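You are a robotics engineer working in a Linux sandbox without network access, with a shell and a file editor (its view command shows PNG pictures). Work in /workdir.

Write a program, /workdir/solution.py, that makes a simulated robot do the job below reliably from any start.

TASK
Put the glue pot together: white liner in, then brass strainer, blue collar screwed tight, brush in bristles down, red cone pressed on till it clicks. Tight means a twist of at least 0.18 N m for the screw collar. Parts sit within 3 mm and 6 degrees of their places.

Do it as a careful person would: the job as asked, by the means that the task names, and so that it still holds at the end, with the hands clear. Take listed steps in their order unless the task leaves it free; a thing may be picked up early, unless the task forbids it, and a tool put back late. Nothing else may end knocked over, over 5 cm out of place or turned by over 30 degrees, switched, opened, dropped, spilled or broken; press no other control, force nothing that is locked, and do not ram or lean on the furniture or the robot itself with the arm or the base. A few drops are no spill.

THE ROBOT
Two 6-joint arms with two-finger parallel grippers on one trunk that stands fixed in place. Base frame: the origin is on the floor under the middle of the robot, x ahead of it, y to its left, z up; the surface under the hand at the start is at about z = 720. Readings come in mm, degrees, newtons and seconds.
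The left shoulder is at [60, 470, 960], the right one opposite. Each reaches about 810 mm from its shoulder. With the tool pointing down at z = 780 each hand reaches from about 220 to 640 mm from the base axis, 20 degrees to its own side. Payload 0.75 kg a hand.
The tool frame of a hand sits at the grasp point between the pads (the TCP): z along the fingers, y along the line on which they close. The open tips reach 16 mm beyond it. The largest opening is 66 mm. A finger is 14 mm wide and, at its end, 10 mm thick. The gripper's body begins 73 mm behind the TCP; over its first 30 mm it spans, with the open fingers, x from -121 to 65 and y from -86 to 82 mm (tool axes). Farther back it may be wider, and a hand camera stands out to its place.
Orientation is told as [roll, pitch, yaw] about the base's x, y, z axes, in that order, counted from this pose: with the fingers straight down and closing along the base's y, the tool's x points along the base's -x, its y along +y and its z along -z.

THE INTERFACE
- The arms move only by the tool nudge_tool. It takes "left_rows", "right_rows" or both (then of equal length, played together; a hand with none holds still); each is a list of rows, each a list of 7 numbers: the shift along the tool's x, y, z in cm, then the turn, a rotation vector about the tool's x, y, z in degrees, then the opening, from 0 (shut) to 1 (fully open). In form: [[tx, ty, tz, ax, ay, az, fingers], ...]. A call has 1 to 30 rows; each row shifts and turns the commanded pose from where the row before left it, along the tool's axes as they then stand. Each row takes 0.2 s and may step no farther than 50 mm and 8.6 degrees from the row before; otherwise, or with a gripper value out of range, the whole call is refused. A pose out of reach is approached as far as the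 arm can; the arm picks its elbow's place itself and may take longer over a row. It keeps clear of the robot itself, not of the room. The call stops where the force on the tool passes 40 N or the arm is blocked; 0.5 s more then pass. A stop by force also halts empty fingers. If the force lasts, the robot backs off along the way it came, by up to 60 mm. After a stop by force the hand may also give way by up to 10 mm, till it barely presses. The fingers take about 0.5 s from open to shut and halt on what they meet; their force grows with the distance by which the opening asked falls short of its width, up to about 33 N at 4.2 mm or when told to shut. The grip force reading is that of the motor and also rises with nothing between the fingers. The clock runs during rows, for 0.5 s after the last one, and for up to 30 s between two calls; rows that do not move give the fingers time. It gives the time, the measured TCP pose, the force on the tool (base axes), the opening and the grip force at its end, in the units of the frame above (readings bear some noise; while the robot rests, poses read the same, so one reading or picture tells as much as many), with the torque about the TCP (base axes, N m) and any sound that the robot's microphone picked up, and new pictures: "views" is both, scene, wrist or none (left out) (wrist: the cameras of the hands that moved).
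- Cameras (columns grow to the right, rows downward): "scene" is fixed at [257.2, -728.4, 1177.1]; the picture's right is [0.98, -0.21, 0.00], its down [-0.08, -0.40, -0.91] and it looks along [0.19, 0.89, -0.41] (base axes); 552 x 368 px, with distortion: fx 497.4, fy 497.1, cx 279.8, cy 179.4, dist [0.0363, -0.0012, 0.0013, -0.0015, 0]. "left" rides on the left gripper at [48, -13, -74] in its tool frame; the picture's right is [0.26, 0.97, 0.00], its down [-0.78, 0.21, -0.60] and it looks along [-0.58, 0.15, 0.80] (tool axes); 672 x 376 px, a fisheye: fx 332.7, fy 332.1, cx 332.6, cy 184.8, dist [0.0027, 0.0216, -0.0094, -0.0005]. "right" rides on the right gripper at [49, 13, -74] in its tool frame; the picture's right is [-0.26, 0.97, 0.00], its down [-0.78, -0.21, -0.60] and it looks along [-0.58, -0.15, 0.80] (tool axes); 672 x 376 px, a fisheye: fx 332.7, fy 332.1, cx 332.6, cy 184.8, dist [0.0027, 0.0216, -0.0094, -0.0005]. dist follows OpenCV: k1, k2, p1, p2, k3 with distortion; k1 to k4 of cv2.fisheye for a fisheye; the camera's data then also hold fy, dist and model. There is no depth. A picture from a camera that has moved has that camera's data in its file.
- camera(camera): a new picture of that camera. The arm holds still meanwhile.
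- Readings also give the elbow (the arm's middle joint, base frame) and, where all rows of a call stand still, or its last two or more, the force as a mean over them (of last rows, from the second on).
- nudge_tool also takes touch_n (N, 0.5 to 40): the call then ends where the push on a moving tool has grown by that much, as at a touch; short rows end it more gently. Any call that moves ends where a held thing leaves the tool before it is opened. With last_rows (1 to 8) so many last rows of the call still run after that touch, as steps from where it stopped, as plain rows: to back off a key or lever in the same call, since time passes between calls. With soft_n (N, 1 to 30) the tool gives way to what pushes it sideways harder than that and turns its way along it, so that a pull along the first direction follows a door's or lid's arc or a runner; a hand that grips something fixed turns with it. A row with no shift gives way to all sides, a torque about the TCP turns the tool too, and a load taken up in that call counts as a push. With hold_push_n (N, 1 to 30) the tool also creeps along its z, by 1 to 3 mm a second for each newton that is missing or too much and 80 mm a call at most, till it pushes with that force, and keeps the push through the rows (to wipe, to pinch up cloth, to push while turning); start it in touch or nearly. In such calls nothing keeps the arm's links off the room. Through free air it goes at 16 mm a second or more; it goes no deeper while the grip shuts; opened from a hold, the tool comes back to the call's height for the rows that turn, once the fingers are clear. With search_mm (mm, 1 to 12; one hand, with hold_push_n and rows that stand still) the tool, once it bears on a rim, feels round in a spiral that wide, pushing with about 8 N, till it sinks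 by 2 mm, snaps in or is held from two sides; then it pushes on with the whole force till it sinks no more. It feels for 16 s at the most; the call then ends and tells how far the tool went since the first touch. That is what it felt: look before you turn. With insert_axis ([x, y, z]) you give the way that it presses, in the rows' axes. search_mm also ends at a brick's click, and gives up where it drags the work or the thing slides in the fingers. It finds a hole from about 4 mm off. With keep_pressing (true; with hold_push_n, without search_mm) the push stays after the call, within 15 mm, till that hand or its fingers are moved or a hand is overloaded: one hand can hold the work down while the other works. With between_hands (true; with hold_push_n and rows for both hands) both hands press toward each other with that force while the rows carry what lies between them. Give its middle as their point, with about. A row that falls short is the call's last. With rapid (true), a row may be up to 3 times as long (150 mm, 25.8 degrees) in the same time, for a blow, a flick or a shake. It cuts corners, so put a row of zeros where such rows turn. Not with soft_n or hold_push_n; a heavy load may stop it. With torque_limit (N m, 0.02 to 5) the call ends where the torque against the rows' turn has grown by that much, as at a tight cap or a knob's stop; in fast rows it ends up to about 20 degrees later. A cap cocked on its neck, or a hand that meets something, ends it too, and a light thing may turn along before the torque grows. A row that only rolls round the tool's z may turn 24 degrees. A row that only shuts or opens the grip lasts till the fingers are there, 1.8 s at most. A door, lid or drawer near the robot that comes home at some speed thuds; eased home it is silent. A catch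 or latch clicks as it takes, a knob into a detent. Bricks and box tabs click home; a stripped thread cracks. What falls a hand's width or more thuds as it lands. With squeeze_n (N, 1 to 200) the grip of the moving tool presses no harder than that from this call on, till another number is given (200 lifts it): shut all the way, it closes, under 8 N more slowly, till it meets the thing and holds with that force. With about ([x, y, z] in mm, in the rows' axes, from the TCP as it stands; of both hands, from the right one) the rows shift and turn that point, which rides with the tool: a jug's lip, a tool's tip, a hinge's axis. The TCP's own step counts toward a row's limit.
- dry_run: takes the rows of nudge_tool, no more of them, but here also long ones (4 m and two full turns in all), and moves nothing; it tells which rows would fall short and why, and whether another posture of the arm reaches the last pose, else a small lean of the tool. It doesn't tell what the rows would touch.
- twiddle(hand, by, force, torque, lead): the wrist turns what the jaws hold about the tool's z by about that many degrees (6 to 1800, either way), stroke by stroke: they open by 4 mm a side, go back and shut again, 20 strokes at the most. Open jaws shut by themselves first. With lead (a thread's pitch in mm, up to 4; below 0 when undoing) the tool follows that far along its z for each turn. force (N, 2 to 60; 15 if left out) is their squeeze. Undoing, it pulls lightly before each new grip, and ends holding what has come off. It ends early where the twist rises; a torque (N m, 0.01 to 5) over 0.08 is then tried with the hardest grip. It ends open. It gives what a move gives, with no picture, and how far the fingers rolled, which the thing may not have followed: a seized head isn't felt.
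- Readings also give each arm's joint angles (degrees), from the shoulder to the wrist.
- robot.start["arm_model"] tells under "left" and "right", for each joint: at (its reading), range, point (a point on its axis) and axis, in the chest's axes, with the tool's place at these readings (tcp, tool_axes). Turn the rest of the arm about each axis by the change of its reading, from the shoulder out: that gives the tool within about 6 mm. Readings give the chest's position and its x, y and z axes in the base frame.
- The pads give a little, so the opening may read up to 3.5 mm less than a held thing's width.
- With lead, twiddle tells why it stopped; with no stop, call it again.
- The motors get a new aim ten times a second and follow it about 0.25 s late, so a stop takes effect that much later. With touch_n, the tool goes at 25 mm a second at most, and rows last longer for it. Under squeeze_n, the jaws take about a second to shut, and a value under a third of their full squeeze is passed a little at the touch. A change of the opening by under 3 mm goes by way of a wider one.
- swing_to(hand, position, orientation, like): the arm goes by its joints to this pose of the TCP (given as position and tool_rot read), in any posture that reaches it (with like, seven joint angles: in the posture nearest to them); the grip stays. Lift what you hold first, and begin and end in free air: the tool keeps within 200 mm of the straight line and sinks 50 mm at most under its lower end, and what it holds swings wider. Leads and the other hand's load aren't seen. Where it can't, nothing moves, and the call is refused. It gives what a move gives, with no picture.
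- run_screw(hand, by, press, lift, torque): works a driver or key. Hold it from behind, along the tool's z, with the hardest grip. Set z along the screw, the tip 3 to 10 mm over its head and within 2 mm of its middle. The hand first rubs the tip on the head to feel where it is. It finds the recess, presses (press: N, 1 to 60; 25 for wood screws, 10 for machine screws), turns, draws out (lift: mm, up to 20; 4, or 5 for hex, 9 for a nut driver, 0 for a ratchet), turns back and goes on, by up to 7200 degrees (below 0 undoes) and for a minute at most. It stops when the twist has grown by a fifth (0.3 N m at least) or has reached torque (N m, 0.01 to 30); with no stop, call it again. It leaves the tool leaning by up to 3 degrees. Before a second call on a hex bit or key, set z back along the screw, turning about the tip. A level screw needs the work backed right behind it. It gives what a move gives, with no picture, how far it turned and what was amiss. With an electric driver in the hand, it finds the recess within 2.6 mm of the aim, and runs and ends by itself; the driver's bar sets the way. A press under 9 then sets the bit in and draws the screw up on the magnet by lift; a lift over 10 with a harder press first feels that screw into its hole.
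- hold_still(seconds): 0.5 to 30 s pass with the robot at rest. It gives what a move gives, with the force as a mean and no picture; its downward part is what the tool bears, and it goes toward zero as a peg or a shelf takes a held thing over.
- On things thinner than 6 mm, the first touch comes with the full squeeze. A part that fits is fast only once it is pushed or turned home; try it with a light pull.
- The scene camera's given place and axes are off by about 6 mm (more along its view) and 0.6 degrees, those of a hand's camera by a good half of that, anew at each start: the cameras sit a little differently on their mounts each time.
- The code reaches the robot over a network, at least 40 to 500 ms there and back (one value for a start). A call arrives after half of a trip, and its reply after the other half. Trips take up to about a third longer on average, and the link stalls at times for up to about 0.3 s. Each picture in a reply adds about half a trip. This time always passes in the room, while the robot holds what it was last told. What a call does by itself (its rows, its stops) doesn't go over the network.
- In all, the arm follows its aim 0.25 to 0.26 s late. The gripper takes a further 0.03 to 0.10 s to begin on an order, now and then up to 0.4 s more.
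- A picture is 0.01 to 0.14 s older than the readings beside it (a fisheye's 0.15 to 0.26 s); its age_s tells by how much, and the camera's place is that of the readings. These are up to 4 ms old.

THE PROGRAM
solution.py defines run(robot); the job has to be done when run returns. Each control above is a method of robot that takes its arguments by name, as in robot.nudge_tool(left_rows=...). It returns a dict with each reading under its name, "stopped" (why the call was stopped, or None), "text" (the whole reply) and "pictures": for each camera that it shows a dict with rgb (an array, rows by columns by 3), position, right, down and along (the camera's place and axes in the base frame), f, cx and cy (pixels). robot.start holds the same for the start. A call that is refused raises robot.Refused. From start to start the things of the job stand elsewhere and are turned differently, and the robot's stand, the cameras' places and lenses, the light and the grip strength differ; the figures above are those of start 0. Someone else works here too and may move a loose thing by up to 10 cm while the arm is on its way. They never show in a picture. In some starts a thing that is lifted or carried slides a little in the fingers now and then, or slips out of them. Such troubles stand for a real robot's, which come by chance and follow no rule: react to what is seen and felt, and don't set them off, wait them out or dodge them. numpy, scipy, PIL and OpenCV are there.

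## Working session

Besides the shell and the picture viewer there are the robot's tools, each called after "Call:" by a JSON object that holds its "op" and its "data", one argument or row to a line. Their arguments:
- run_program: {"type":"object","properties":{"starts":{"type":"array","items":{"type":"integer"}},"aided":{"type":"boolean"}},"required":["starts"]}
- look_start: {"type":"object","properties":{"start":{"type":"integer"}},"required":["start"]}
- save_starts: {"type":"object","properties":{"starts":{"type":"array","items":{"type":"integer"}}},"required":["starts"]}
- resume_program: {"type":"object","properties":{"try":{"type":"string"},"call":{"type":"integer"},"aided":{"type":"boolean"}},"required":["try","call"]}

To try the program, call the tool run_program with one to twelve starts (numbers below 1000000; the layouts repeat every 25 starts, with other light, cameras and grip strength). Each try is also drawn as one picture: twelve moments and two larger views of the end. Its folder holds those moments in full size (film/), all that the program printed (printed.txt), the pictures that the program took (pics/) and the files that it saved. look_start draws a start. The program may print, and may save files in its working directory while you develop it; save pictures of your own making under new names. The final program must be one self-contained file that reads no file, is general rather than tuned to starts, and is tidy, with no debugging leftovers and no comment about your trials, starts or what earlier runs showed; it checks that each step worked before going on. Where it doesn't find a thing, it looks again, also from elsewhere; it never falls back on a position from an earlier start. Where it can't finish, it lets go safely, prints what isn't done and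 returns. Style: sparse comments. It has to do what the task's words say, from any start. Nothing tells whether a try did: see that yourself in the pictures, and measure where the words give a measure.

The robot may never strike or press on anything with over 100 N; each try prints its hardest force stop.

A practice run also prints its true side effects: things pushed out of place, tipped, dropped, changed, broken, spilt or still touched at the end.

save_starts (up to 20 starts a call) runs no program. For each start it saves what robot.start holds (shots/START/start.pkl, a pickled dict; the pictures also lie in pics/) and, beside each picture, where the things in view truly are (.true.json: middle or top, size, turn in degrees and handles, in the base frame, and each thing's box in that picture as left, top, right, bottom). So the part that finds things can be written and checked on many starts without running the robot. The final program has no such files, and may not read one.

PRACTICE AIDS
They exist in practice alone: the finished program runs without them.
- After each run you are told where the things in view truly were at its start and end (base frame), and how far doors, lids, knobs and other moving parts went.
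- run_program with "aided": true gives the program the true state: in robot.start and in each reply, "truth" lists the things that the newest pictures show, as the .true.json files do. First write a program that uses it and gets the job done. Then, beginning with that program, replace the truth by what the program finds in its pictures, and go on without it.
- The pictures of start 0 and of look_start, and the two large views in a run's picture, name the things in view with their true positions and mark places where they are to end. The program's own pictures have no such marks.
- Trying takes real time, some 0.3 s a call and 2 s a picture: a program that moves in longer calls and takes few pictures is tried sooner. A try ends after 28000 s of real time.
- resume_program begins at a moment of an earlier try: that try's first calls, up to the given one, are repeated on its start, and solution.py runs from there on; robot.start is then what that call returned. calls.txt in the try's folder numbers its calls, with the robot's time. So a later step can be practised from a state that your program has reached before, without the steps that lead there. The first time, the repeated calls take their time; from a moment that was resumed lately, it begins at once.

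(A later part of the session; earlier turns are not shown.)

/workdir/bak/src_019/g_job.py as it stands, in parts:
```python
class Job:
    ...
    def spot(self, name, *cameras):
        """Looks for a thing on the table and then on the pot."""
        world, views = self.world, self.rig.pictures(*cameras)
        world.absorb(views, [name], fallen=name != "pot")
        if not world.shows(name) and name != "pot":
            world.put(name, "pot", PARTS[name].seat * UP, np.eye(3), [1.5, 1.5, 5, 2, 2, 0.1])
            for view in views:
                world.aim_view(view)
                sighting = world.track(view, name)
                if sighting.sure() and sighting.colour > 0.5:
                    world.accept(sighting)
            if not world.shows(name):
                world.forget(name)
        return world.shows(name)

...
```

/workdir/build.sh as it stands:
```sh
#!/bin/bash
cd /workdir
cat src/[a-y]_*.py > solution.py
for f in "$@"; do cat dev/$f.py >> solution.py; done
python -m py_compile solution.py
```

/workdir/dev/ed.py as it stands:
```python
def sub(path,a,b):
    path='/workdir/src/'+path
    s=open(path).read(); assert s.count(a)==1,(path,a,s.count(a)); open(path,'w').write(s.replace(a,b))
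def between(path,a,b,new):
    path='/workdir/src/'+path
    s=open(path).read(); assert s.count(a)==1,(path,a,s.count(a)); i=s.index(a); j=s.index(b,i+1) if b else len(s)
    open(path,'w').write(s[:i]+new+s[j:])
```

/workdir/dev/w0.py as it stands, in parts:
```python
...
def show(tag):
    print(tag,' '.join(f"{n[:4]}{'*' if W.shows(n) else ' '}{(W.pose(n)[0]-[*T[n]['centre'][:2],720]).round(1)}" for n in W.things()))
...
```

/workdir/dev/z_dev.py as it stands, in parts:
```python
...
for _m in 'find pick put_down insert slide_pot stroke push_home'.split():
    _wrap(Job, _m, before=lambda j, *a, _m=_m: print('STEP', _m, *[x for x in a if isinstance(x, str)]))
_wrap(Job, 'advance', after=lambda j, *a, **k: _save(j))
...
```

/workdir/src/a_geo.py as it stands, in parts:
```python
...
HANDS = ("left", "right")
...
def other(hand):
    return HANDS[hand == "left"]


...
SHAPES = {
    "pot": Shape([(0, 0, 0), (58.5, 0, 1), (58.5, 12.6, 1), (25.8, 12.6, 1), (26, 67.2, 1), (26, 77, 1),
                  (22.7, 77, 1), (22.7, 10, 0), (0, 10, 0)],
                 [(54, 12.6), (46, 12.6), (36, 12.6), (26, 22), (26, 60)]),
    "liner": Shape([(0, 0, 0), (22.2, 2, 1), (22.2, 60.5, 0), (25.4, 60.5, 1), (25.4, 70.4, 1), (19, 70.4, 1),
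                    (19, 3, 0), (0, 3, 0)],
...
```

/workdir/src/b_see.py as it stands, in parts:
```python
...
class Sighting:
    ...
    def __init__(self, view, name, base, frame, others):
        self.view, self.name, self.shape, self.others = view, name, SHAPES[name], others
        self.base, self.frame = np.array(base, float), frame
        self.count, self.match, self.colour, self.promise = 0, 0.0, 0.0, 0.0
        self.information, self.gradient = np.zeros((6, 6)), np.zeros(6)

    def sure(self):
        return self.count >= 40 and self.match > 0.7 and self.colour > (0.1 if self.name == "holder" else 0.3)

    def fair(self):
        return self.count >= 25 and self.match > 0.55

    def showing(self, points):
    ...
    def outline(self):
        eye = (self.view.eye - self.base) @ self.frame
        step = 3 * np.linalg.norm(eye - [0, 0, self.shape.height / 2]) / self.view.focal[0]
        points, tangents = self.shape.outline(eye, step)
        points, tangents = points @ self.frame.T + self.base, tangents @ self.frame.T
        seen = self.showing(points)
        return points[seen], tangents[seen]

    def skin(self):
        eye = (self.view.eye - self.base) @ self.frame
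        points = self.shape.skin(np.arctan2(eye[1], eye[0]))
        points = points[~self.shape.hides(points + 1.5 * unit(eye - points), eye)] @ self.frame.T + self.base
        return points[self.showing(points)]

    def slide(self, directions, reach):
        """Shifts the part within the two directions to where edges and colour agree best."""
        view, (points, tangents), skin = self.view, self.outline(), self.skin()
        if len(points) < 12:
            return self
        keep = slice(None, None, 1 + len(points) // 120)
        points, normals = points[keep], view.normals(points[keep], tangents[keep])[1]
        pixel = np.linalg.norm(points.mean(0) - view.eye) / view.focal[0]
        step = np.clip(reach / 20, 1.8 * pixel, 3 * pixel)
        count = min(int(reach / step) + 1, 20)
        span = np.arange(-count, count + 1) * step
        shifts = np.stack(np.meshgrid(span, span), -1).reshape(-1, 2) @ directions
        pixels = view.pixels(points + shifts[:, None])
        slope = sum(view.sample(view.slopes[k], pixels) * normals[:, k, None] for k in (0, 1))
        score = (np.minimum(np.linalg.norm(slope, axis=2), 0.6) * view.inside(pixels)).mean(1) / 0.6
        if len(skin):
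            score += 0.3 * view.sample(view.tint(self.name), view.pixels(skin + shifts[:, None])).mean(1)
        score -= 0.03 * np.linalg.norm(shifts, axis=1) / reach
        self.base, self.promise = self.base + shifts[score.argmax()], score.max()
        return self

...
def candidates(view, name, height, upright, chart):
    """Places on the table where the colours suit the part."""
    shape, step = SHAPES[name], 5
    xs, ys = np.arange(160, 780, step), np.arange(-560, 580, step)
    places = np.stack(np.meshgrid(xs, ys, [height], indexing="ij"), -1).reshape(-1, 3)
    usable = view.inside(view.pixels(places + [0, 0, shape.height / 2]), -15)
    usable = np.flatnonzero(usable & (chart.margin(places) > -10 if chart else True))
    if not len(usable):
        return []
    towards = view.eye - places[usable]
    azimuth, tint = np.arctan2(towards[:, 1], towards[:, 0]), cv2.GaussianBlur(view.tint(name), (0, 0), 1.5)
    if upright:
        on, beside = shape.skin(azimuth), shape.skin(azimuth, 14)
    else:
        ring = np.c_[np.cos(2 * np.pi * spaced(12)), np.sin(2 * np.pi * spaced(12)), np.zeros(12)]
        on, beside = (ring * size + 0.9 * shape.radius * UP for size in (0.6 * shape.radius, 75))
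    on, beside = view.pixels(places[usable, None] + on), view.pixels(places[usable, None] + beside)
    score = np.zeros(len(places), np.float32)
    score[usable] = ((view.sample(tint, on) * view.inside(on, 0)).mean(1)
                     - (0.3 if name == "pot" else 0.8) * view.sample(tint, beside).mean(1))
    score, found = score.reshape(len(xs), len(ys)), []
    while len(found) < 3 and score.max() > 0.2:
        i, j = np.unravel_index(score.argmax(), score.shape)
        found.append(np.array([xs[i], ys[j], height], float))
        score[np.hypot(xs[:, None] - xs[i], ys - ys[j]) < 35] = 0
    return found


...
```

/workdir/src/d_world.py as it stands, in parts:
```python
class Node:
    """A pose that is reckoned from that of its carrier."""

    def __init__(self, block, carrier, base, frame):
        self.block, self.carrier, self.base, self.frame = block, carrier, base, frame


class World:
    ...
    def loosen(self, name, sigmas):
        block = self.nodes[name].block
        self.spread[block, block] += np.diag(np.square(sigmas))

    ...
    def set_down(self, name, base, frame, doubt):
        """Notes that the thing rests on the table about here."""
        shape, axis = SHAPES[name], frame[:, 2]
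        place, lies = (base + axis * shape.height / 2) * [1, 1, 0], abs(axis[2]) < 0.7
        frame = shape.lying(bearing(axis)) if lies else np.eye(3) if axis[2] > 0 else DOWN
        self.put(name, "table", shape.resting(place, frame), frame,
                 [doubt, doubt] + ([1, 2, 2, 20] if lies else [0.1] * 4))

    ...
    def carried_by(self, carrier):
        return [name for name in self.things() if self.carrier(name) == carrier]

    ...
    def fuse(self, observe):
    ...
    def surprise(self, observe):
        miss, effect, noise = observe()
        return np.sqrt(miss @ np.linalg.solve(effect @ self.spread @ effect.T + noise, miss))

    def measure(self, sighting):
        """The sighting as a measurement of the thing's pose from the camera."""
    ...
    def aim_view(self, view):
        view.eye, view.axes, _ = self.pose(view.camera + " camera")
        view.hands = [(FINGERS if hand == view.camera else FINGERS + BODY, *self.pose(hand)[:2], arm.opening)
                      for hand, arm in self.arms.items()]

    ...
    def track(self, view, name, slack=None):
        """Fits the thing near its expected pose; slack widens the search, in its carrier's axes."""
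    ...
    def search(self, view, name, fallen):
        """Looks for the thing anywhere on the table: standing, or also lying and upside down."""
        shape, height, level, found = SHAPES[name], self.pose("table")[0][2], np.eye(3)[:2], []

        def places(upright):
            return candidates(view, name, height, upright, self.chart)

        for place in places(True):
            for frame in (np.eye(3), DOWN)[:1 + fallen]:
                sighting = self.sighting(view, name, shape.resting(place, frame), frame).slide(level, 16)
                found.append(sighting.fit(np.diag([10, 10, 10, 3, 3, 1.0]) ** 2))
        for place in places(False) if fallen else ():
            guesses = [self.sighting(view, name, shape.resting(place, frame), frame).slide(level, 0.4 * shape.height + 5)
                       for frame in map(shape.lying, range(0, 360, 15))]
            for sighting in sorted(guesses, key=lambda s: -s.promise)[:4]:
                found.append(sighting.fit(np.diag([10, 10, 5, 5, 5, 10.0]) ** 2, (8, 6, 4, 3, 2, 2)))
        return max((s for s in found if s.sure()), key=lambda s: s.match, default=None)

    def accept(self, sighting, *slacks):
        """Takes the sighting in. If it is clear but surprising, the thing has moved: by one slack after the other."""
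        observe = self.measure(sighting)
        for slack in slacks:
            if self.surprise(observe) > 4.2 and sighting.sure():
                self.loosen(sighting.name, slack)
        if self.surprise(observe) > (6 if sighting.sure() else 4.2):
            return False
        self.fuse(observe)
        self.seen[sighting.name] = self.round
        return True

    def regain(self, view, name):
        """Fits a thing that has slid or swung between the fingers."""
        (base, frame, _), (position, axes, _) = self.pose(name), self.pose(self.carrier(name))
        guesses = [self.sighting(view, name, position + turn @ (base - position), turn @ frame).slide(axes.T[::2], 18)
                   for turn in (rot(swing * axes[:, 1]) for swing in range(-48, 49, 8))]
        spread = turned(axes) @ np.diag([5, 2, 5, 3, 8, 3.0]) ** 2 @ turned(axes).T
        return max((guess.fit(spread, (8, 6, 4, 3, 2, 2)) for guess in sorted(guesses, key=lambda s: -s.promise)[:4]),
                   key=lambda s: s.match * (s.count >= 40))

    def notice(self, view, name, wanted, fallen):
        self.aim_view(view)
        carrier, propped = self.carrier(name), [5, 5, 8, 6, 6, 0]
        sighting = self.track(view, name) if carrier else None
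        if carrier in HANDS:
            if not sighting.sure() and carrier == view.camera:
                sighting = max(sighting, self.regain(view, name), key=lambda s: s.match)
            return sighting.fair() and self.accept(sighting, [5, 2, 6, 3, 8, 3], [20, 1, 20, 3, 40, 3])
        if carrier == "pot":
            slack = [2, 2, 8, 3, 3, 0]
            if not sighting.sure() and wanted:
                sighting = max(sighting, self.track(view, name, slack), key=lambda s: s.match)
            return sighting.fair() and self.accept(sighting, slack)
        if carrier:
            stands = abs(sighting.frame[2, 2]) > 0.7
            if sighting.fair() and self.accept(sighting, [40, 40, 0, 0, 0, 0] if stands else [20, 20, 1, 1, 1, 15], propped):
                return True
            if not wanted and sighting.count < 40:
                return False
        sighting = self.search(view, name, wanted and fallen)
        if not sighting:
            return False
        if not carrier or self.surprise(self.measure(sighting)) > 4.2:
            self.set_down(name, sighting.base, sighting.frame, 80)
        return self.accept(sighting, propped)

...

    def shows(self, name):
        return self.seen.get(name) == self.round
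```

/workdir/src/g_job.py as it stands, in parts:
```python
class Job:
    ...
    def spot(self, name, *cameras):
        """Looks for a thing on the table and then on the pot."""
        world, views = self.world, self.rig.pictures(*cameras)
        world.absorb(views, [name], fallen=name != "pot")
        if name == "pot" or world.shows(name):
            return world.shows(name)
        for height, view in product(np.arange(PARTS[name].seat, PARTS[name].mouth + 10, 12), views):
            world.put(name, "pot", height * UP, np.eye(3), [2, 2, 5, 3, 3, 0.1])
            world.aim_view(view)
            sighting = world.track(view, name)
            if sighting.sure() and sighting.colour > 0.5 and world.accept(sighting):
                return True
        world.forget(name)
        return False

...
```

Call:
{"op": "run_program", "data": {
  "starts": [11,18,8,6,16,24],
  "aided": true
}}

```text
start 11: the program ran to its end; ended at 257 s after 81 calls; force stops 0; side effects: none; picture: runs/022_start11/film.png
truly, at the start (base frame, mm): glue pot middle [379.0, -77.0, 759.0], turned -100.0 degrees; liner middle [459.0, 164.0, 755.0], turned 119.0 degrees; strainer middle [453.0, 51.0, 755.0], turned 101.0 degrees; pot brush middle [503.0, -78.0, 785.0], turned 73.0 degrees; screw collar middle [384.0, -217.0, 740.0], turned -94.0 degrees; cone cap middle [506.0, -253.0, 748.0], turned 42.0 degrees; brush holder middle [498.0, -56.0, 749.0], turned -99.0 degrees; gluer switch middle [632.0, 205.0, 831.0], turned to -45.0 degrees (shut -45.0, open 45.0); belt switch middle [632.0, 262.0, 831.0], turned to -45.0 degrees (shut -45.0, open 45.0); belt speed dial middle [632.0, 319.0, 831.0], turned to -45.0 degrees (shut -45.0, open 45.0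)
truly, at the end (base frame, mm): glue pot middle [379.0, -78.0, 759.0], turned -100.0 degrees; strainer middle [380.0, -78.0, 781.0], turned 90.0 degrees; pot brush middle [503.0, -78.0, 785.0], turned 73.0 degrees; screw collar middle [379.0, -78.0, 816.0], turned -93.0 degrees; cone cap middle [506.0, -253.0, 748.0], turned 42.0 degrees; brush holder middle [498.0, -56.0, 749.0], turned -99.0 degrees; heater switch middle [632.0, 376.0, 831.0], turned to -45.0 degrees (shut -45.0, open 45.0); belt speed dial middle [632.0, 319.0, 831.0], turned to -45.0 degrees (shut -45.0, open 45.0); temperature dial middle [632.0, 433.0, 831.0], turned to 0.0 degrees (shut -45.0, open 45.0); belt switch middle [632.0, 262.0, 831.0], turned to -45.0 degrees (shut -45.0, open 45.0); gluer switch middle [632.0, 205.0, 831.0], turned to -45.0 degrees (shut -45.0, open 45.0)
truly, parts that move: gluer switch turns from -45 (shut) to 45 (open) degrees: -45 at the start, -45 to -45 on the way, -45 at the end; belt switch turns from -45 (shut) to 45 (open) degrees: -45 at the start, -45 to -45 on the way, -45 at the end; belt speed dial turns from -45 (shut) to 45 (open) degrees: -45 at the start, -45 to -45 on the way, -45 at the end; heater switch turns from -45 (shut) to 45 (open) degrees: -45 at the start, -45 to -45 on the way, -45 at the end; temperature dial turns from -45 (shut) to 45 (open) degrees: 0 at the start, 0 to 0 on the way, 0 at the end
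Traceback (most recent call last):
  File "solution.py", line 1808, in run
    globals().get('_experiment', _run)(spy)
    ~~~~~~~~~~~~~~~~~~~~~~~~~~~~~~~~~~^^^^^
  File "solution.py", line 1684, in run
    job.fit(left[0])
    ~~~~~~~^^^^^^^^^
  File "solution.py", line 1657, in fit
    if self.advance(name):
       ~~~~~~~~~~~~^^^^^^
  File "solution.py", line 1764, in g
    out = f(self, *a, **k)
  File "solution.py", line 1647, in advance
    return self.tighten(hand) if name == "collar" else self.seat(name)
           ~~~~~~~~~~~~^^^^^^
  File "solution.py", line 1584, in tighten
    self.resists = self.stroke(hand, undo=self.resists) > 0.27
                   ~~~~~~~~~~~^^^^^^^^^^^^^^^^^^^^^^^^^
  File "solution.py", line 1763, in g
    if before: before(self, *a, **k)
               ~~~~~~^^^^^^^^^^^^^^^
TypeError: <lambda>() got an unexpected keyword argument 'undo'

real 507 cpu 84 calls 81

start 18: the program ran to its end; ended at 366 s after 117 calls; force stops 0; side effects: none; picture: runs/022_start18/film.png
truly, at the start (base frame, mm): glue pot middle [544.0, -97.0, 759.0], turned -109.0 degrees; liner middle [530.0, 134.0, 755.0], turned -128.0 degrees; strainer middle [410.0, 9.0, 755.0], turned -63.0 degrees; pot brush middle [353.0, 90.0, 777.0], turned 51.0 degrees; screw collar middle [433.0, 181.0, 740.0], turned 146.0 degrees; cone cap middle [413.0, -143.0, 748.0], turned -103.0 degrees; brush holder middle [542.0, 40.0, 749.0], turned -90.0 degrees; gluer switch middle [632.0, 305.0, 831.0], turned to -45.0 degrees (shut -45.0, open 45.0); belt switch middle [632.0, 362.0, 831.0], turned to -45.0 degrees (shut -45.0, open 45.0)
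truly, at the end (base frame, mm): glue pot middle [519.0, -123.0, 759.0], turned -108.0 degrees; strainer middle [520.0, -122.0, 781.0], turned -65.0 degrees; pot brush middle [353.0, 90.0, 777.0], turned 51.0 degrees; screw collar middle [519.0, -123.0, 816.0], turned -152.0 degrees; cone cap middle [413.0, -143.0, 748.0], turned -103.0 degrees; brush holder middle [542.0, 40.0, 749.0], turned -90.0 degrees; belt switch middle [632.0, 362.0, 831.0], turned to -45.0 degrees (shut -45.0, open 45.0); belt speed dial middle [632.0, 419.0, 831.0], turned to -45.0 degrees (shut -45.0, open 45.0); gluer switch middle [632.0, 305.0, 831.0], turned to -45.0 degrees (shut -45.0, open 45.0); heater switch middle [632.0, 476.0, 831.0], turned to -45.0 degrees (shut -45.0, open 45.0); temperature dial middle [632.0, 533.0, 831.0], turned to 0.0 degrees (shut -45.0, open 45.0); size 41 right insole middle [825.0, -313.0, 747.0]; size 41 right insole middle [834.0, -295.0, 740.0]; size 41 right insole middle [817.0, -330.0, 751.0]; size 41 right insole middle [807.0, -347.0, 753.0]; size 41 right insole middle [801.0, -363.0, 754.0]
truly, parts that move: gluer switch turns from -45 (shut) to 45 (open) degrees: -45 at the start, -45 to -45 on the way, -45 at the end; belt switch turns from -45 (shut) to 45 (open) degrees: -45 at the start, -45 to -45 on the way, -45 at the end; temperature dial turns from -45 (shut) to 45 (open) degrees: 0 at the start, 0 to 0 on the way, 0 at the end; belt speed dial turns from -45 (shut) to 45 (open) degrees: -45 at the start, -45 to -45 on the way, -45 at the end; heater switch turns from -45 (shut) to 45 (open) degrees: -45 at the start, -45 to -45 on the way, -45 at the end
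With the strainer: stopped in row 6 (right hand): the held thing left the tool; the commanded pose is now the measured one.
Traceback (most recent call last):
  File "solution.py", line 1808, in run
    globals().get('_experiment', _run)(spy)
    ~~~~~~~~~~~~~~~~~~~~~~~~~~~~~~~~~~^^^^^
  File "solution.py", line 1684, in run
    job.fit(left[0])
    ~~~~~~~^^^^^^^^^
  File "solution.py", line 1657, in fit
    if self.advance(name):
       ~~~~~~~~~~~~^^^^^^
  File "solution.py", line 1764, in g
    out = f(self, *a, **k)
  File "solution.py", line 1647, in advance
    return self.tighten(hand) if name == "collar" else self.seat(name)
           ~~~~~~~~~~~~^^^^^^
  File "solution.py", line 1584, in tighten
    self.resists = self.stroke(hand, undo=self.resists) > 0.27
                   ~~~~~~~~~~~^^^^^^^^^^^^^^^^^^^^^^^^^
  File "solution.py", line 1763, in g
    if before: before(self, *a, **k)
               ~~~~~~^^^^^^^^^^^^^^^
TypeError: <lambda>() got an unexpected keyword argument 'undo'

real 674 cpu 106 calls 117

start 8: the program ran to its end; ended at 243 s after 75 calls; force stops 0; side effects: none; picture: runs/022_start8/film.png
truly, at the start (base frame, mm): glue pot middle [486.0, -71.0, 759.0], turned -2.0 degrees; liner middle [488.0, 180.0, 755.0], turned 74.0 degrees; strainer middle [581.0, 76.0, 755.0], turned 62.0 degrees; pot brush middle [498.0, 107.0, 777.0], turned 3.0 degrees; screw collar middle [502.0, -270.0, 740.0], turned 59.0 degrees; cone cap middle [613.0, -89.0, 748.0], turned -78.0 degrees; brush holder middle [592.0, -10.0, 749.0], turned -90.0 degrees; gluer switch middle [682.0, 255.0, 831.0], turned to -45.0 degrees (shut -45.0, open 45.0)
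truly, at the end (base frame, mm): glue pot middle [486.0, -71.0, 759.0], turned -2.0 degrees; strainer middle [487.0, -71.0, 781.0], turned 101.0 degrees; pot brush middle [498.0, 107.0, 777.0], turned 3.0 degrees; screw collar middle [486.0, -71.0, 816.0], turned 79.0 degrees; cone cap middle [613.0, -89.0, 748.0], turned -78.0 degrees; brush holder middle [592.0, -10.0, 749.0], turned -90.0 degrees; belt speed dial middle [682.0, 369.0, 831.0], turned to -45.0 degrees (shut -45.0, open 45.0); heater switch middle [682.0, 426.0, 831.0], turned to -45.0 degrees (shut -45.0, open 45.0); belt switch middle [682.0, 312.0, 831.0], turned to -45.0 degrees (shut -45.0, open 45.0); gluer switch middle [682.0, 255.0, 831.0], turned to -45.0 degrees (shut -45.0, open 45.0); temperature dial middle [682.0, 483.0, 831.0], turned to 0.0 degrees (shut -45.0, open 45.0)
truly, parts that move: gluer switch turns from -45 (shut) to 45 (open) degrees: -45 at the start, -45 to -45 on the way, -45 at the end; belt speed dial turns from -45 (shut) to 45 (open) degrees: -45 at the start, -45 to -45 on the way, -45 at the end; heater switch turns from -45 (shut) to 45 (open) degrees: -45 at the start, -45 to -45 on the way, -45 at the end; belt switch turns from -45 (shut) to 45 (open) degrees: -45 at the start, -45 to -45 on the way, -45 at the end; temperature dial turns from -45 (shut) to 45 (open) degrees: 0 at the start, 0 to 0 on the way, 0 at the end
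Traceback (most recent call last):
  File "solution.py", line 1808, in run
    globals().get('_experiment', _run)(spy)
    ~~~~~~~~~~~~~~~~~~~~~~~~~~~~~~~~~~^^^^^
  File "solution.py", line 1684, in run
    job.fit(left[0])
    ~~~~~~~^^^^^^^^^
  File "solution.py", line 1657, in fit
    if self.advance(name):
       ~~~~~~~~~~~~^^^^^^
  File "solution.py", line 1764, in g
    out = f(self, *a, **k)
  File "solution.py", line 1647, in advance
    return self.tighten(hand) if name == "collar" else self.seat(name)
           ~~~~~~~~~~~~^^^^^^
  File "solution.py", line 1584, in tighten
    self.resists = self.stroke(hand, undo=self.resists) > 0.27
                   ~~~~~~~~~~~^^^^^^^^^^^^^^^^^^^^^^^^^
  File "solution.py", line 1763, in g
    if before: before(self, *a, **k)
               ~~~~~~^^^^^^^^^^^^^^^
TypeError: <lambda>() got an unexpected keyword argument 'undo'

real 476 cpu 59 calls 75

start 6: the program ran to its end; ended at 657 s after 110 calls; force stops 0; side effects: none; picture: runs/022_start6/film.png
truly, at the start (base frame, mm): glue pot middle [403.0, 88.0, 759.0], turned -106.0 degrees; liner middle [422.0, 307.0, 755.0], turned -93.0 degrees; strainer middle [536.0, 210.0, 755.0], turned -38.0 degrees; pot brush middle [553.0, 15.0, 777.0], turned -25.0 degrees; screw collar middle [445.0, -53.0, 740.0], turned 86.0 degrees; cone cap middle [482.0, -151.0, 748.0], turned -166.0 degrees; gluer switch middle [632.0, 355.0, 831.0], turned to -45.0 degrees (shut -45.0, open 45.0); belt switch middle [632.0, 412.0, 831.0], turned to -45.0 degrees (shut -45.0, open 45.0); belt speed dial middle [632.0, 469.0, 831.0], turned to -45.0 degrees (shut -45.0, open 45.0); heater switch middle [632.0, 526.0, 831.0], turned to -45.0 degrees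 (shut -45.0, open 45.0); brush holder middle [542.0, 90.0, 749.0], turned -90.0 degrees; temperature dial middle [632.0, 583.0, 831.0], turned to 0.0 degrees (shut -45.0, open 45.0)
truly, at the end (base frame, mm): glue pot middle [403.0, 88.0, 759.0], turned -106.0 degrees; liner middle [361.0, 201.0, 755.0], turned -36.0 degrees; strainer middle [536.0, 210.0, 755.0], turned -38.0 degrees; pot brush middle [553.0, 15.0, 777.0], turned -25.0 degrees; screw collar middle [445.0, -53.0, 740.0], turned 86.0 degrees; cone cap middle [482.0, -151.0, 748.0], turned -166.0 degrees; belt switch middle [632.0, 412.0, 831.0], turned to -45.0 degrees (shut -45.0, open 45.0); gluer switch middle [632.0, 355.0, 831.0], turned to -45.0 degrees (shut -45.0, open 45.0); belt speed dial middle [632.0, 469.0, 831.0], turned to -45.0 degrees (shut -45.0, open 45.0); heater switch middle [632.0, 526.0, 831.0], turned to -45.0 degrees (shut -45.0, open 45.0); temperature dial middle [632.0, 583.0, 831.0], turned to 0.0 degrees (shut -45.0, open 45.0); brush holder middle [542.0, 90.0, 749.0], turned -90.0 degrees
truly, parts that move: gluer switch turns from -45 (shut) to 45 (open) degrees: -45 at the start, -45 to -45 on the way, -45 at the end; belt switch turns from -45 (shut) to 45 (open) degrees: -45 at the start, -45 to -45 on the way, -45 at the end; belt speed dial turns from -45 (shut) to 45 (open) degrees: -45 at the start, -45 to -45 on the way, -45 at the end; heater switch turns from -45 (shut) to 45 (open) degrees: -45 at the start, -45 to -45 on the way, -45 at the end; temperature dial turns from -45 (shut) to 45 (open) degrees: 0 at the start, 0 to 0 on the way, 0 at the end
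With the liner: the pot has moved.
With the liner: the liner does not show in the hand.
With the liner: the liner does not go in.
With the liner: the liner does not go in.
With the liner: the liner does not go in.
With the liner: the pot has moved.
With the liner: the pot has moved.
With the liner: the liner does not show in the hand.
With the liner: the liner does not show in the hand.
Giving up: the liner does not get into its place.
Not done: liner, strainer, collar, brush, cone.
real 1434 cpu 148 calls 110

start 16: the program ran to its end; ended at 248 s after 84 calls; force stops 0; side effects: none; picture: runs/022_start16/film.png
truly, at the start (base frame, mm): glue pot middle [478.0, 52.0, 759.0], turned -86.0 degrees; liner middle [503.0, 260.0, 755.0], turned -13.0 degrees; strainer middle [584.0, -108.0, 755.0], turned -2.0 degrees; pot brush middle [595.0, 178.0, 777.0], turned 124.0 degrees; screw collar middle [393.0, -68.0, 740.0], turned -121.0 degrees; cone cap middle [518.0, -180.0, 748.0], turned -10.0 degrees; brush holder middle [592.0, 40.0, 749.0], turned -90.0 degrees; gluer switch middle [682.0, 305.0, 831.0], turned to -45.0 degrees (shut -45.0, open 45.0); belt switch middle [682.0, 362.0, 831.0], turned to -45.0 degrees (shut -45.0, open 45.0); belt speed dial middle [682.0, 419.0, 831.0], turned to -45.0 degrees (shut -45.0, open 45.0)
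truly, at the end (base frame, mm): glue pot middle [470.0, 57.0, 759.0], turned -84.0 degrees; strainer middle [470.0, 56.0, 781.0], turned 6.0 degrees; pot brush middle [595.0, 178.0, 777.0], turned 124.0 degrees; screw collar middle [470.0, 57.0, 816.0], turned -112.0 degrees; cone cap middle [518.0, -180.0, 748.0], turned -10.0 degrees; brush holder middle [592.0, 40.0, 749.0], turned -90.0 degrees; gluer switch middle [682.0, 305.0, 831.0], turned to -45.0 degrees (shut -45.0, open 45.0); belt switch middle [682.0, 362.0, 831.0], turned to -45.0 degrees (shut -45.0, open 45.0); belt speed dial middle [682.0, 419.0, 831.0], turned to -45.0 degrees (shut -45.0, open 45.0)
truly, parts that move: gluer switch turns from -45 (shut) to 45 (open) degrees: -45 at the start, -45 to -45 on the way, -45 at the end; belt switch turns from -45 (shut) to 45 (open) degrees: -45 at the start, -45 to -45 on the way, -45 at the end; belt speed dial turns from -45 (shut) to 45 (open) degrees: -45 at the start, -45 to -45 on the way, -45 at the end; heater switch turns from -45 (shut) to 45 (open) degrees: -45 at the start, -45 to -45 on the way, -45 at the end; temperature dial turns from -45 (shut) to 45 (open) degrees: 0 at the start, 0 to 0 on the way, 0 at the end
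Traceback (most recent call last):
  File "solution.py", line 1808, in run
    globals().get('_experiment', _run)(spy)
    ~~~~~~~~~~~~~~~~~~~~~~~~~~~~~~~~~~^^^^^
  File "solution.py", line 1684, in run
    job.fit(left[0])
    ~~~~~~~^^^^^^^^^
  File "solution.py", line 1657, in fit
    if self.advance(name):
       ~~~~~~~~~~~~^^^^^^
  File "solution.py", line 1764, in g
    out = f(self, *a, **k)
  File "solution.py", line 1647, in advance
    return self.tighten(hand) if name == "collar" else self.seat(name)
           ~~~~~~~~~~~~^^^^^^
  File "solution.py", line 1584, in tighten
    self.resists = self.stroke(hand, undo=self.resists) > 0.27
                   ~~~~~~~~~~~^^^^^^^^^^^^^^^^^^^^^^^^^
  File "solution.py", line 1763, in g
    if before: before(self, *a, **k)
               ~~~~~~^^^^^^^^^^^^^^^
TypeError: <lambda>() got an unexpected keyword argument 'undo'

real 493 cpu 69 calls 84

start 24: the program ran to its end; ended at 246 s after 76 calls; force stops 0; side effects: none; picture: runs/022_start24/film.png
truly, at the start (base frame, mm): glue pot middle [465.0, -72.0, 759.0], turned -85.0 degrees; liner middle [494.0, 154.0, 755.0], turned 82.0 degrees; strainer middle [517.0, 51.0, 755.0], turned -72.0 degrees; pot brush middle [590.0, 113.0, 777.0], turned -55.0 degrees; screw collar middle [425.0, 54.0, 740.0], turned 10.0 degrees; cone cap middle [432.0, -181.0, 748.0], turned 7.0 degrees; brush holder middle [592.0, -60.0, 749.0], turned -90.0 degrees; gluer switch middle [682.0, 205.0, 831.0], turned to -45.0 degrees (shut -45.0, open 45.0); belt switch middle [682.0, 262.0, 831.0], turned to -45.0 degrees (shut -45.0, open 45.0)
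truly, at the end (base frame, mm): glue pot middle [466.0, -72.0, 759.0], turned -85.0 degrees; strainer middle [466.0, -72.0, 781.0], turned -83.0 degrees; pot brush middle [590.0, 113.0, 777.0], turned -55.0 degrees; screw collar middle [466.0, -72.0, 816.0], turned -19.0 degrees; cone cap middle [432.0, -181.0, 748.0], turned 7.0 degrees; brush holder middle [592.0, -60.0, 749.0], turned -90.0 degrees; gluer switch middle [682.0, 205.0, 831.0], turned to -45.0 degrees (shut -45.0, open 45.0); heater switch middle [682.0, 376.0, 831.0], turned to -45.0 degrees (shut -45.0, open 45.0); belt speed dial middle [682.0, 319.0, 831.0], turned to -45.0 degrees (shut -45.0, open 45.0); temperature dial middle [682.0, 433.0, 831.0], turned to 0.0 degrees (shut -45.0, open 45.0); belt switch middle [682.0, 262.0, 831.0], turned to -45.0 degrees (shut -45.0, open 45.0)
truly, parts that move: gluer switch turns from -45 (shut) to 45 (open) degrees: -45 at the start, -45 to -45 on the way, -45 at the end; belt switch turns from -45 (shut) to 45 (open) degrees: -45 at the start, -45 to -45 on the way, -45 at the end; belt speed dial turns from -45 (shut) to 45 (open) degrees: -45 at the start, -45 to -45 on the way, -45 at the end; heater switch turns from -45 (shut) to 45 (open) degrees: -45 at the start, -45 to -45 on the way, -45 at the end; temperature dial turns from -45 (shut) to 45 (open) degrees: 0 at the start, 0 to 0 on the way, 0 at the end
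Traceback (most recent call last):
  File "solution.py", line 1808, in run
    globals().get('_experiment', _run)(spy)
    ~~~~~~~~~~~~~~~~~~~~~~~~~~~~~~~~~~^^^^^
  File "solution.py", line 1684, in run
    job.fit(left[0])
    ~~~~~~~^^^^^^^^^
  File "solution.py", line 1657, in fit
    if self.advance(name):
       ~~~~~~~~~~~~^^^^^^
  File "solution.py", line 1764, in g
    out = f(self, *a, **k)
  File "solution.py", line 1647, in advance
    return self.tighten(hand) if name == "collar" else self.seat(name)
           ~~~~~~~~~~~~^^^^^^
  File "solution.py", line 1584, in tighten
    self.resists = self.stroke(hand, undo=self.resists) > 0.27
                   ~~~~~~~~~~~^^^^^^^^^^^^^^^^^^^^^^^^^
  File "solution.py", line 1763, in g
    if before: before(self, *a, **k)
               ~~~~~~^^^^^^^^^^^^^^^
TypeError: <lambda>() got an unexpected keyword argument 'undo'

real 480 cpu 66 calls 76
```

```bash
cd /workdir; sed -i "s/before=lambda j, \*a, _m=_m: print/before=lambda j, *a, _m=_m, **k: print/" dev/z_dev.py; ./build.sh z_dev; head -62 runs/022_start6/debug.txt | grep -v STATE | cut -c1-330
```

```text
    see #0 s:pot(190,0.92,1.1) s:lin(75,0.97,0.8) s:str(83,0.90,2.0) s:col(119,0.92,2.0) s:bru(74,0.96,2.9) s:con(54,1.00,1.1) l:pot(41,0.59,2.0) l:lin(105,1.00,7.3) l:col(128,0.90,3.9) r:pot(102,0.67,1.8) r:lin(94,0.73,13.5) r:col(143,0.82,2.4) r:bru(74,0.86,2.4) r:con(54,0.99,1.4)
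        pot*[400.3  84.2 718.3][0. 0.]
#1 t9.4 nudge l n13  p[ 327.2  285.2 1048.7] F[-7.9  3.9 -3.6] Tz0.07 op53.1/0.0 
#3 t14.4 nudge l n15  p[360.5 180.3 981.4] F[ 6.3 -6.1  1.5] Tz0.01 op38.3/0.1 
cam before [ 49.6  -8.9 -74.3]
cam after [ 53.4 -14.7 -81.5]
    see #4 l:pot(277,0.83,1.7) l:lin(144,0.86,2.2) l:str(58,0.94,3.1) l:bru(81,0.90,3.6) l:hol(119,0.88,1.9)
        pot*[422.8 119.2 719.6][0. 0.] T[-19.9 -31.2   0.9]t0y-106
#5 t30.7 nudge l n20  p[362.8 398.8 993.2] F[ 7.8 -1.4  1.4] Tz-0.01 op65.7/0.0 
    see #6 l:pot(235,0.87,3.3) l:lin(154,0.90,1.1) l:str(86,0.89,2.2) l:col(83,0.86,0.9) l:bru(63,0.82,2.5) l:hol(90,0.88,1.3)
        pot*[431.5 110.8 718.3][ 0. -0.] T[-28.5 -22.8   2.2]t0y-106
#7 t38.3 nudge r n18  p[ 333.3 -296.5 1046.9] F[7.9 4.  1.1] Tz-0.09 op52.7/0.1 
#9 t43.4 nudge r n15  p[ 373.6 -192.4  993.4] F[7.2 6.7 1.4] Tz-0.06 op37.7/0.1 
cam before [ 48.    9.9 -74.5]
cam after [ 48.7  14.9 -68.8]
    see #10 r:bru(51,0.81,2.2) r:con(67,0.99,1.9)
        pot?[433.4 113.  717.7][ 0. -0.] T[-30.4 -25.    2.8]t0y-106
#11 t55.2 nudge r n18  p[ 364.9 -364.6  981.7] F[7.8 1.4 0.6] Tz0.08 op65.8/0.1 
    see #12 r:pot(193,0.75,7.0) r:lin(72,0.73,1.7) r:str(68,0.74,4.7) r:col(121,0.81,2.6) r:bru(68,0.79,4.9) r:con(60,1.00,6.5)
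        pot*[411.5  95.  717.6][ 0. -0.] T[-8.5 -7.   2.9]t0y-106
PLAN liner left tilt 0 cost 0 heading -20
STEP pick liner left
#13 t67.2 nudge l n16  p[428.5 306.7 835.4] F[-5.6  3.6  1.6] Tz0.02 op65.7/0.1 
    see #14 l:pot(141,0.92,3.9) l:lin(264,0.88,2.4) l:str(209,0.90,3.2)
        pot*[432.1 110.8 718.7][-0. -0.] T[-29.1 -22.8   1.8]t0y-106 | lin*[437.  331.2 718.7][ 0.  -0.1] T[-15.  -24.1   1.1]t0y-93
#15 t72.4 nudge l n9  p[422.8 309.9 811.8] F[1.7 0.3 3.6] Tz-0.06 op65.7/0.1 
    miss [1.2 3.  0.1]
    see #16 l:pot(99,0.87,2.7) l:lin(332,0.77,1.5) l:str(220,0.86,1.5)
        pot*[432.1 110.8 718.7][-0.  0.] T[-29.  -22.8   1.8]t0y-106 | lin*[437.2 331.1 718.7][ 0.  -0.1] T[-15.2 -24.    1.1]t0y-93
    miss [1.6 3.5 0.1]
#17 t76.3 nudge l n6  p[423.  309.4 790.7] F[ 0.2 -0.5  3.4] Tz-0.08 op65.7/0.0 
    see #18 l:pot(52,0.97,3.5) l:lin(391,0.73,1.1) l:str(235,0.83,1.1)
        pot*[432.  110.6 718.7][-0.1  0. ] T[-29.  -22.6   1.8]t0y-106 | lin*[437.2 331.2 718.7][ 0.  -0.1] T[-15.2 -24.1   1.1]t0y-93
    miss [1.2 0.8 0.2]
    miss [1.2 0.8 0.2]
#19 t80.0 nudge l n2  p[423.5 309.1 790.1] F[-0.4 -0.1  6.3] Tz-0.02 op48.9/23.8 
#20 t82.0 nudge l n6  p[423.6 307.5 814.7] F[-0.1  0.2 -5.6] Tz0.05 op48.9/24.1 
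    see #21 l:lin(382,0.72,0.9) l:pot(110,0.87,2.7) l:str(131,0.82,2.3)
        pot*[432.2 110.5 718.6][-0.1  0.1] T[-29.1 -22.6   1.9]t0y-106 | lin*[437.4 328.9 744.1][ 0.6 -0.1] in[ 2.5 -0.2 69.3][ -0.3   0.1 -57.3] T[-15.7 -23.8   1.7]t0y-94
STEP insert liner left
#22 t90.0 nudge l n25  p[407.2  94.5 897.3] F[ 0.8 -0.8  2.5] Tz-0.01 op48.3/22.9 
    see #23 l:lin(370,0.70,1.4) l:pot(253,0.79,2.9) l:str(173,0.86,2.2) l:bru(86,0.91,1.9) r:pot(198,0.77,2.2) r:str(68,0.57,2.6) r:col(119,0.84,1.9) r:bru(63,0.64,5.4) r:bru(66,0.91,4.6) r:con(60,1.00,3.0) r:hol(77,0.81,2.8)
        pot*[411.5  95.5 718.6][-0. -0.] T[-8.5 -7.5  1.9]t0y-106 | lin*[431.2 110.1 825.8][-0.8  0.4] in[ 2.7 -0.3 69.4][  0.2   0.2 -57.3] pot[ 19.7  14.6 107.3] T[-26.7 -18.3   2. ]t1y-117
With the liner: the pot has moved.
STEP insert liner left
#24 t98.0 nudge l n9  p[387.7  81.4 895.9] F[ 1.5 -0.1  3.1] Tz0.03 op48.1/22.7 
    see #25 l:lin(365,0.71,0.4) l:pot(199,0.82,1.0) l:str(169,0.89,2.2) l:bru(98,0.89,2.0) r:pot(198,0.79,1.9) r:str(68,0.59,1.5) r:col(119,0.84,1.4) r:bru(63,0.58,5.4) r:bru(63,0.91,4.0) r:con(60,1.00,3.1) r:hol(77,0.80,1.9)
        pot*[411.2  94.4 718.5][-0. -0.] T[-8.2 -6.4  2. ]t0y-106 | lin*[410.4  95.6 824.8][0.1 0.2] in[ 2.7 -0.3 69.4][  0.2   0.2 -57.3] pot[ -0.8   1.2 106.3] T[-26.4 -16.7   2. ]t0y-126
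#26 t104.5 nudge l n9  p[389.   79.6 876.1] F[ 1.1 -1.1  3.2] Tz0.01 op48.1/23.0 
    miss [0.9 2.7 0.3]
    see #27 l:lin(365,0.70,0.2) l:str(177,0.86,2.4) l:bru(106,0.87,2.0) r:pot(179,0.77,1.1) r:str(68,0.56,1.6) r:col(119,0.84,1.2) r:bru(63,0.88,3.0) r:con(60,1.00,3.3) r:hol(77,0.78,1.5)
        pot*[411.2  94.  718.4][-0. -0.] T[-8.1 -6.   2.1]t0y-106 | lin*[411.2  93.3 805.1][-0.  -0.2] in[ 2.6 -0.3 69.4][  0.2   0.2 -57.3] pot[ 0.  -0.8 86.7] T[-26.2 -16.2   1.7]t0y-126
    miss [0.7 2.7 0.2]
    seating liner [69.9  0.9  0.2]
#28 t114.0 nudge l n29 hold_p=5 p[389.   78.8 866.5] F[-0.7  1.4  7.5] Tz0.02 op48.1/22.2 
    seating liner [60.6  1.8  0.3]
#29 t120.0 nudge l n26 hold_p=6 p[388.9  78.7 866.5] F[-2.1  2.6  6.1] Tz0.01 op48.1/22.9 
    seating liner [60.6  1.9  0.3]
#30 t137.4 nudge l n26 hold_p=7 search=5 p[383.4  81.4 864.4] F[ 2.3 -1.8  9.6] Tz-0.03 op48.1/22.0 ['the left tool went since the first touch: [-5.7, 2.5, -2.1]']
    seating liner [58.6  5.   0.7]
#31 t154.4 nudge l n25 hold_p=7 search=5 p[378.3  84.9 862.6] F[ 5.6 -4.3  8.5] Tz-0.05 op48.1/22.4 ['the left tool went since the first touch: [-5.1, 3.2, -1.8]']
```

View /workdir/runs/022_start6/film.png

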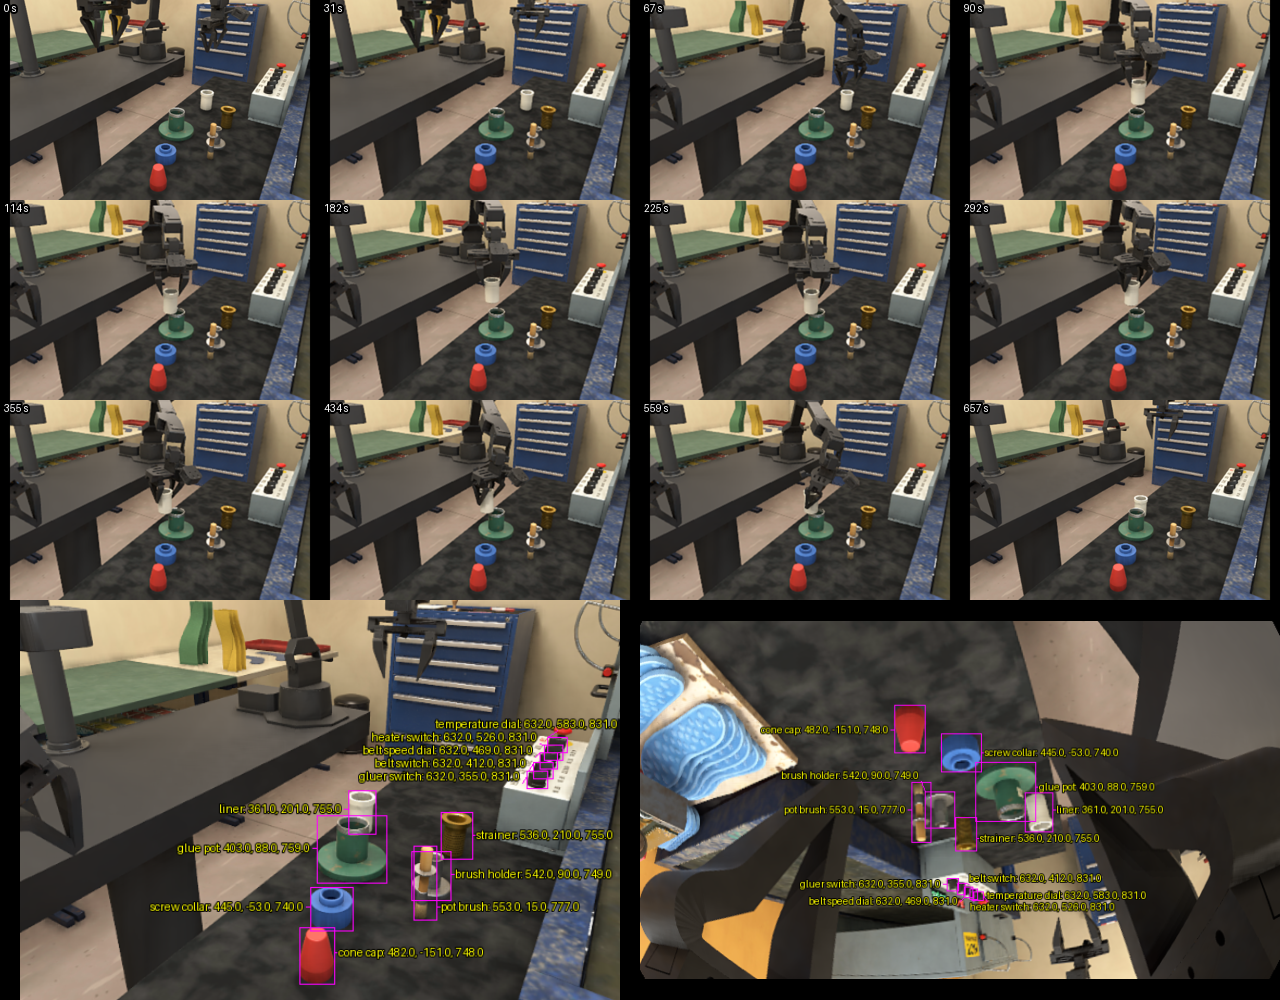

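```bash
cd /workdir/dev; cat fc.py truth.py; ls ../shots | tr '\n' ' '; python - <<'E'
from ed import *
between('d_world.py','    def accept(','    def regain','''    def accept(self, sighting, observe, *slacks):
        """Takes the sighting in. If it is clear but surprising, the thing has moved: by one slack after the other."""
        for slack in slacks:
            if sighting.sure() and self.surprise(observe) > 4.2:
                self.loosen(sighting.name, slack)
        if self.surprise(observe) < (6 if sighting.sure() else 4.2):
            self.fuse(observe)
            self.seen[sighting.name] = self.round

''')
between('d_world.py','    def notice(','    def shows','''    def locate(self, view, name, wanted, fallen):
        """The best sighting of the thing in the view, if it is any good."""
        self.aim_view(view)
        carrier = self.carrier(name)
        found = [self.track(view, name)] if carrier else []
        if carrier == view.camera and not found[0].sure():
            found.append(self.regain(view, name))
        elif carrier == "pot" and wanted and not found[0].sure():
            found.append(self.track(view, name, SETTLED))
        elif not carrier or carrier == "table" and not found[0].sure() and (wanted or found[0].count >= 40):
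            found += self.search(view, name, wanted and fallen)
        return max((s for s in found if s.fair()), key=lambda s: s.match + s.sure(), default=None)

    def relocate(self, sighting, observe):
        """Takes in the sighting of a thing on the table, which may be new, or have been moved or upset."""
        name = sighting.name
        if name not in self.nodes or self.surprise(observe) > 4.2:
            self.set_down(name, sighting.base, sighting.frame, 80)
        self.accept(sighting, observe, PROPPED)

    def unsettle(self):
        for block in self.blocks.values():
            self.spread[block, block] += np.diag(np.r_[self.ARM_SPREAD, self.WANDER] ** 2)
        self.loosen("scene camera", [7] * 3 + [0.7] * 3)
        for name in self.carried_by("table"):
            self.loosen(name, [10, 10, 0, 0, 0, 0])

    def absorb(self, views, wanted=(), fallen=False):
        """Takes in what the views show. Where several things seem to have moved at once, it is the camera that is off."""
        self.round += 1
        for name in self.carried_by("table"):
            self.loosen(name, [0.1, 0.1, 0, 0, 0, 0])
        for view in views:
            strays = []
            for name in sorted(SHAPES, key=lambda name: self.carrier(name) not in HANDS):
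                sighting, carrier = self.locate(view, name, name in wanted, fallen), self.carrier(name)
                if not sighting:
                    continue
                observe = self.measure(sighting)
                if not carrier:
                    self.relocate(sighting, observe)
                elif carrier != "table":
                    self.accept(sighting, observe, *([SETTLED] if carrier == "pot" else [SLID, SWUNG]))
                elif sighting.sure() and self.surprise(observe) > 4.2:
                    strays.append((sighting, observe))
                else:
                    self.accept(sighting, observe)
            if len(strays) > 1:
                self.unsettle()
            for stray in sorted(strays, key=lambda stray: self.surprise(stray[1])):
                self.relocate(*stray)

''')
sub('d_world.py','''        return max((s for s in found if s.sure()), key=lambda s: s.match, default=None)
''','''        return found
''')
sub('d_world.py','''class Node:''','''# How far a thing may shift and turn: on the pot, on something under it, and in the fingers.
SETTLED, PROPPED = [2, 2, 8, 3, 3, 0], [5, 5, 8, 6, 6, 0]
SLID, SWUNG = [5, 2, 6, 3, 8, 3], [20, 1, 20, 3, 40, 3]


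class Node:''')
sub('b_see.py','self.count, self.match, self.colour, self.promise = 0, 0.0, 0.0, 0.0','self.count, self.match, self.colour, self.promise, self.reach = 0, 0.0, 0.0, 0.0, 0.0')
sub('b_see.py','''        return self.count >= 25 and self.match > 0.55
''','''        return self.sure() or (self.count >= 25 and self.match > 0.55 and self.reach < 14)
''')
sub('b_see.py','''        view, (points, tangents), skin = self.view, self.outline(), self.skin()
''','''        view, (points, tangents), skin = self.view, self.outline(), self.skin()
        self.reach = reach
''')
sub('g_job.py','''            if sighting.sure() and sighting.colour > 0.5 and world.accept(sighting):
                return True
''','''            if sighting.sure() and sighting.colour > 0.5:
                world.accept(sighting, world.measure(sighting))
            if world.shows(name):
                return True
''')
E
```

```text
from lib import *
import json
from top import load
def views_of(run,hand):
    fs=sorted(glob.glob(f'/workdir/runs/{run}/pics/*_{hand}.png'))[:3]
    return [load(f[:-4]) for f in fs]
def log(run):return pickle.load(open(f'/workdir/runs/{run}/log.pkl','rb'))
def setup(run,hand):
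    L=log(run);st=L[0][2];vs=views_of(run,hand);arm=Arm(hand,st)
    base=(vs[0].eye-arm.position)@arm.frame;fr=arm.frame.T@vs[0].axes
    for v in vs:v.eye,v.axes=base,fr
    return vs,base,arm.opening
if __name__=='__main__':
    vs,base,op=setup(sys.argv[1],sys.argv[2]);sh=camera_shift(vs,op);print(base,sh,base+sh)
    ims=[]
    for v in vs[:2]:
        im=cv2.resize(np.clip(255*(v.image/255)**.45,0,255).astype(np.uint8)[:,:,::-1],None,fx=2,fy=2,interpolation=cv2.INTER_CUBIC)
        paint(im,v,finger_outline(op)[0]-sh);ims.append(im[100:])
    cv2.imwrite('/tmp/o.png',np.vstack(ims))
import json,pickle,numpy as np
NAMES={'glue pot':'pot','liner':'liner','strainer':'strainer','pot brush':'brush','screw collar':'collar','cone cap':'cone','brush holder':'holder'}
def start_truth(s):
    T={}
    for cam in ['scene','left','right']:
        for t in json.load(open(f'/workdir/shots/{s}/pics/000_{cam}.true.json'))['things']:
            T[NAMES.get(t['name'],t['name'])]=t
    return T
def start(s): return pickle.load(open(f'/workdir/shots/{s}/start.pkl','rb'))
0 1 10 11 12 13 14 15 16 17 18 19 2 20 21 22 23 24 3 4 5 6 7 8 9 
```

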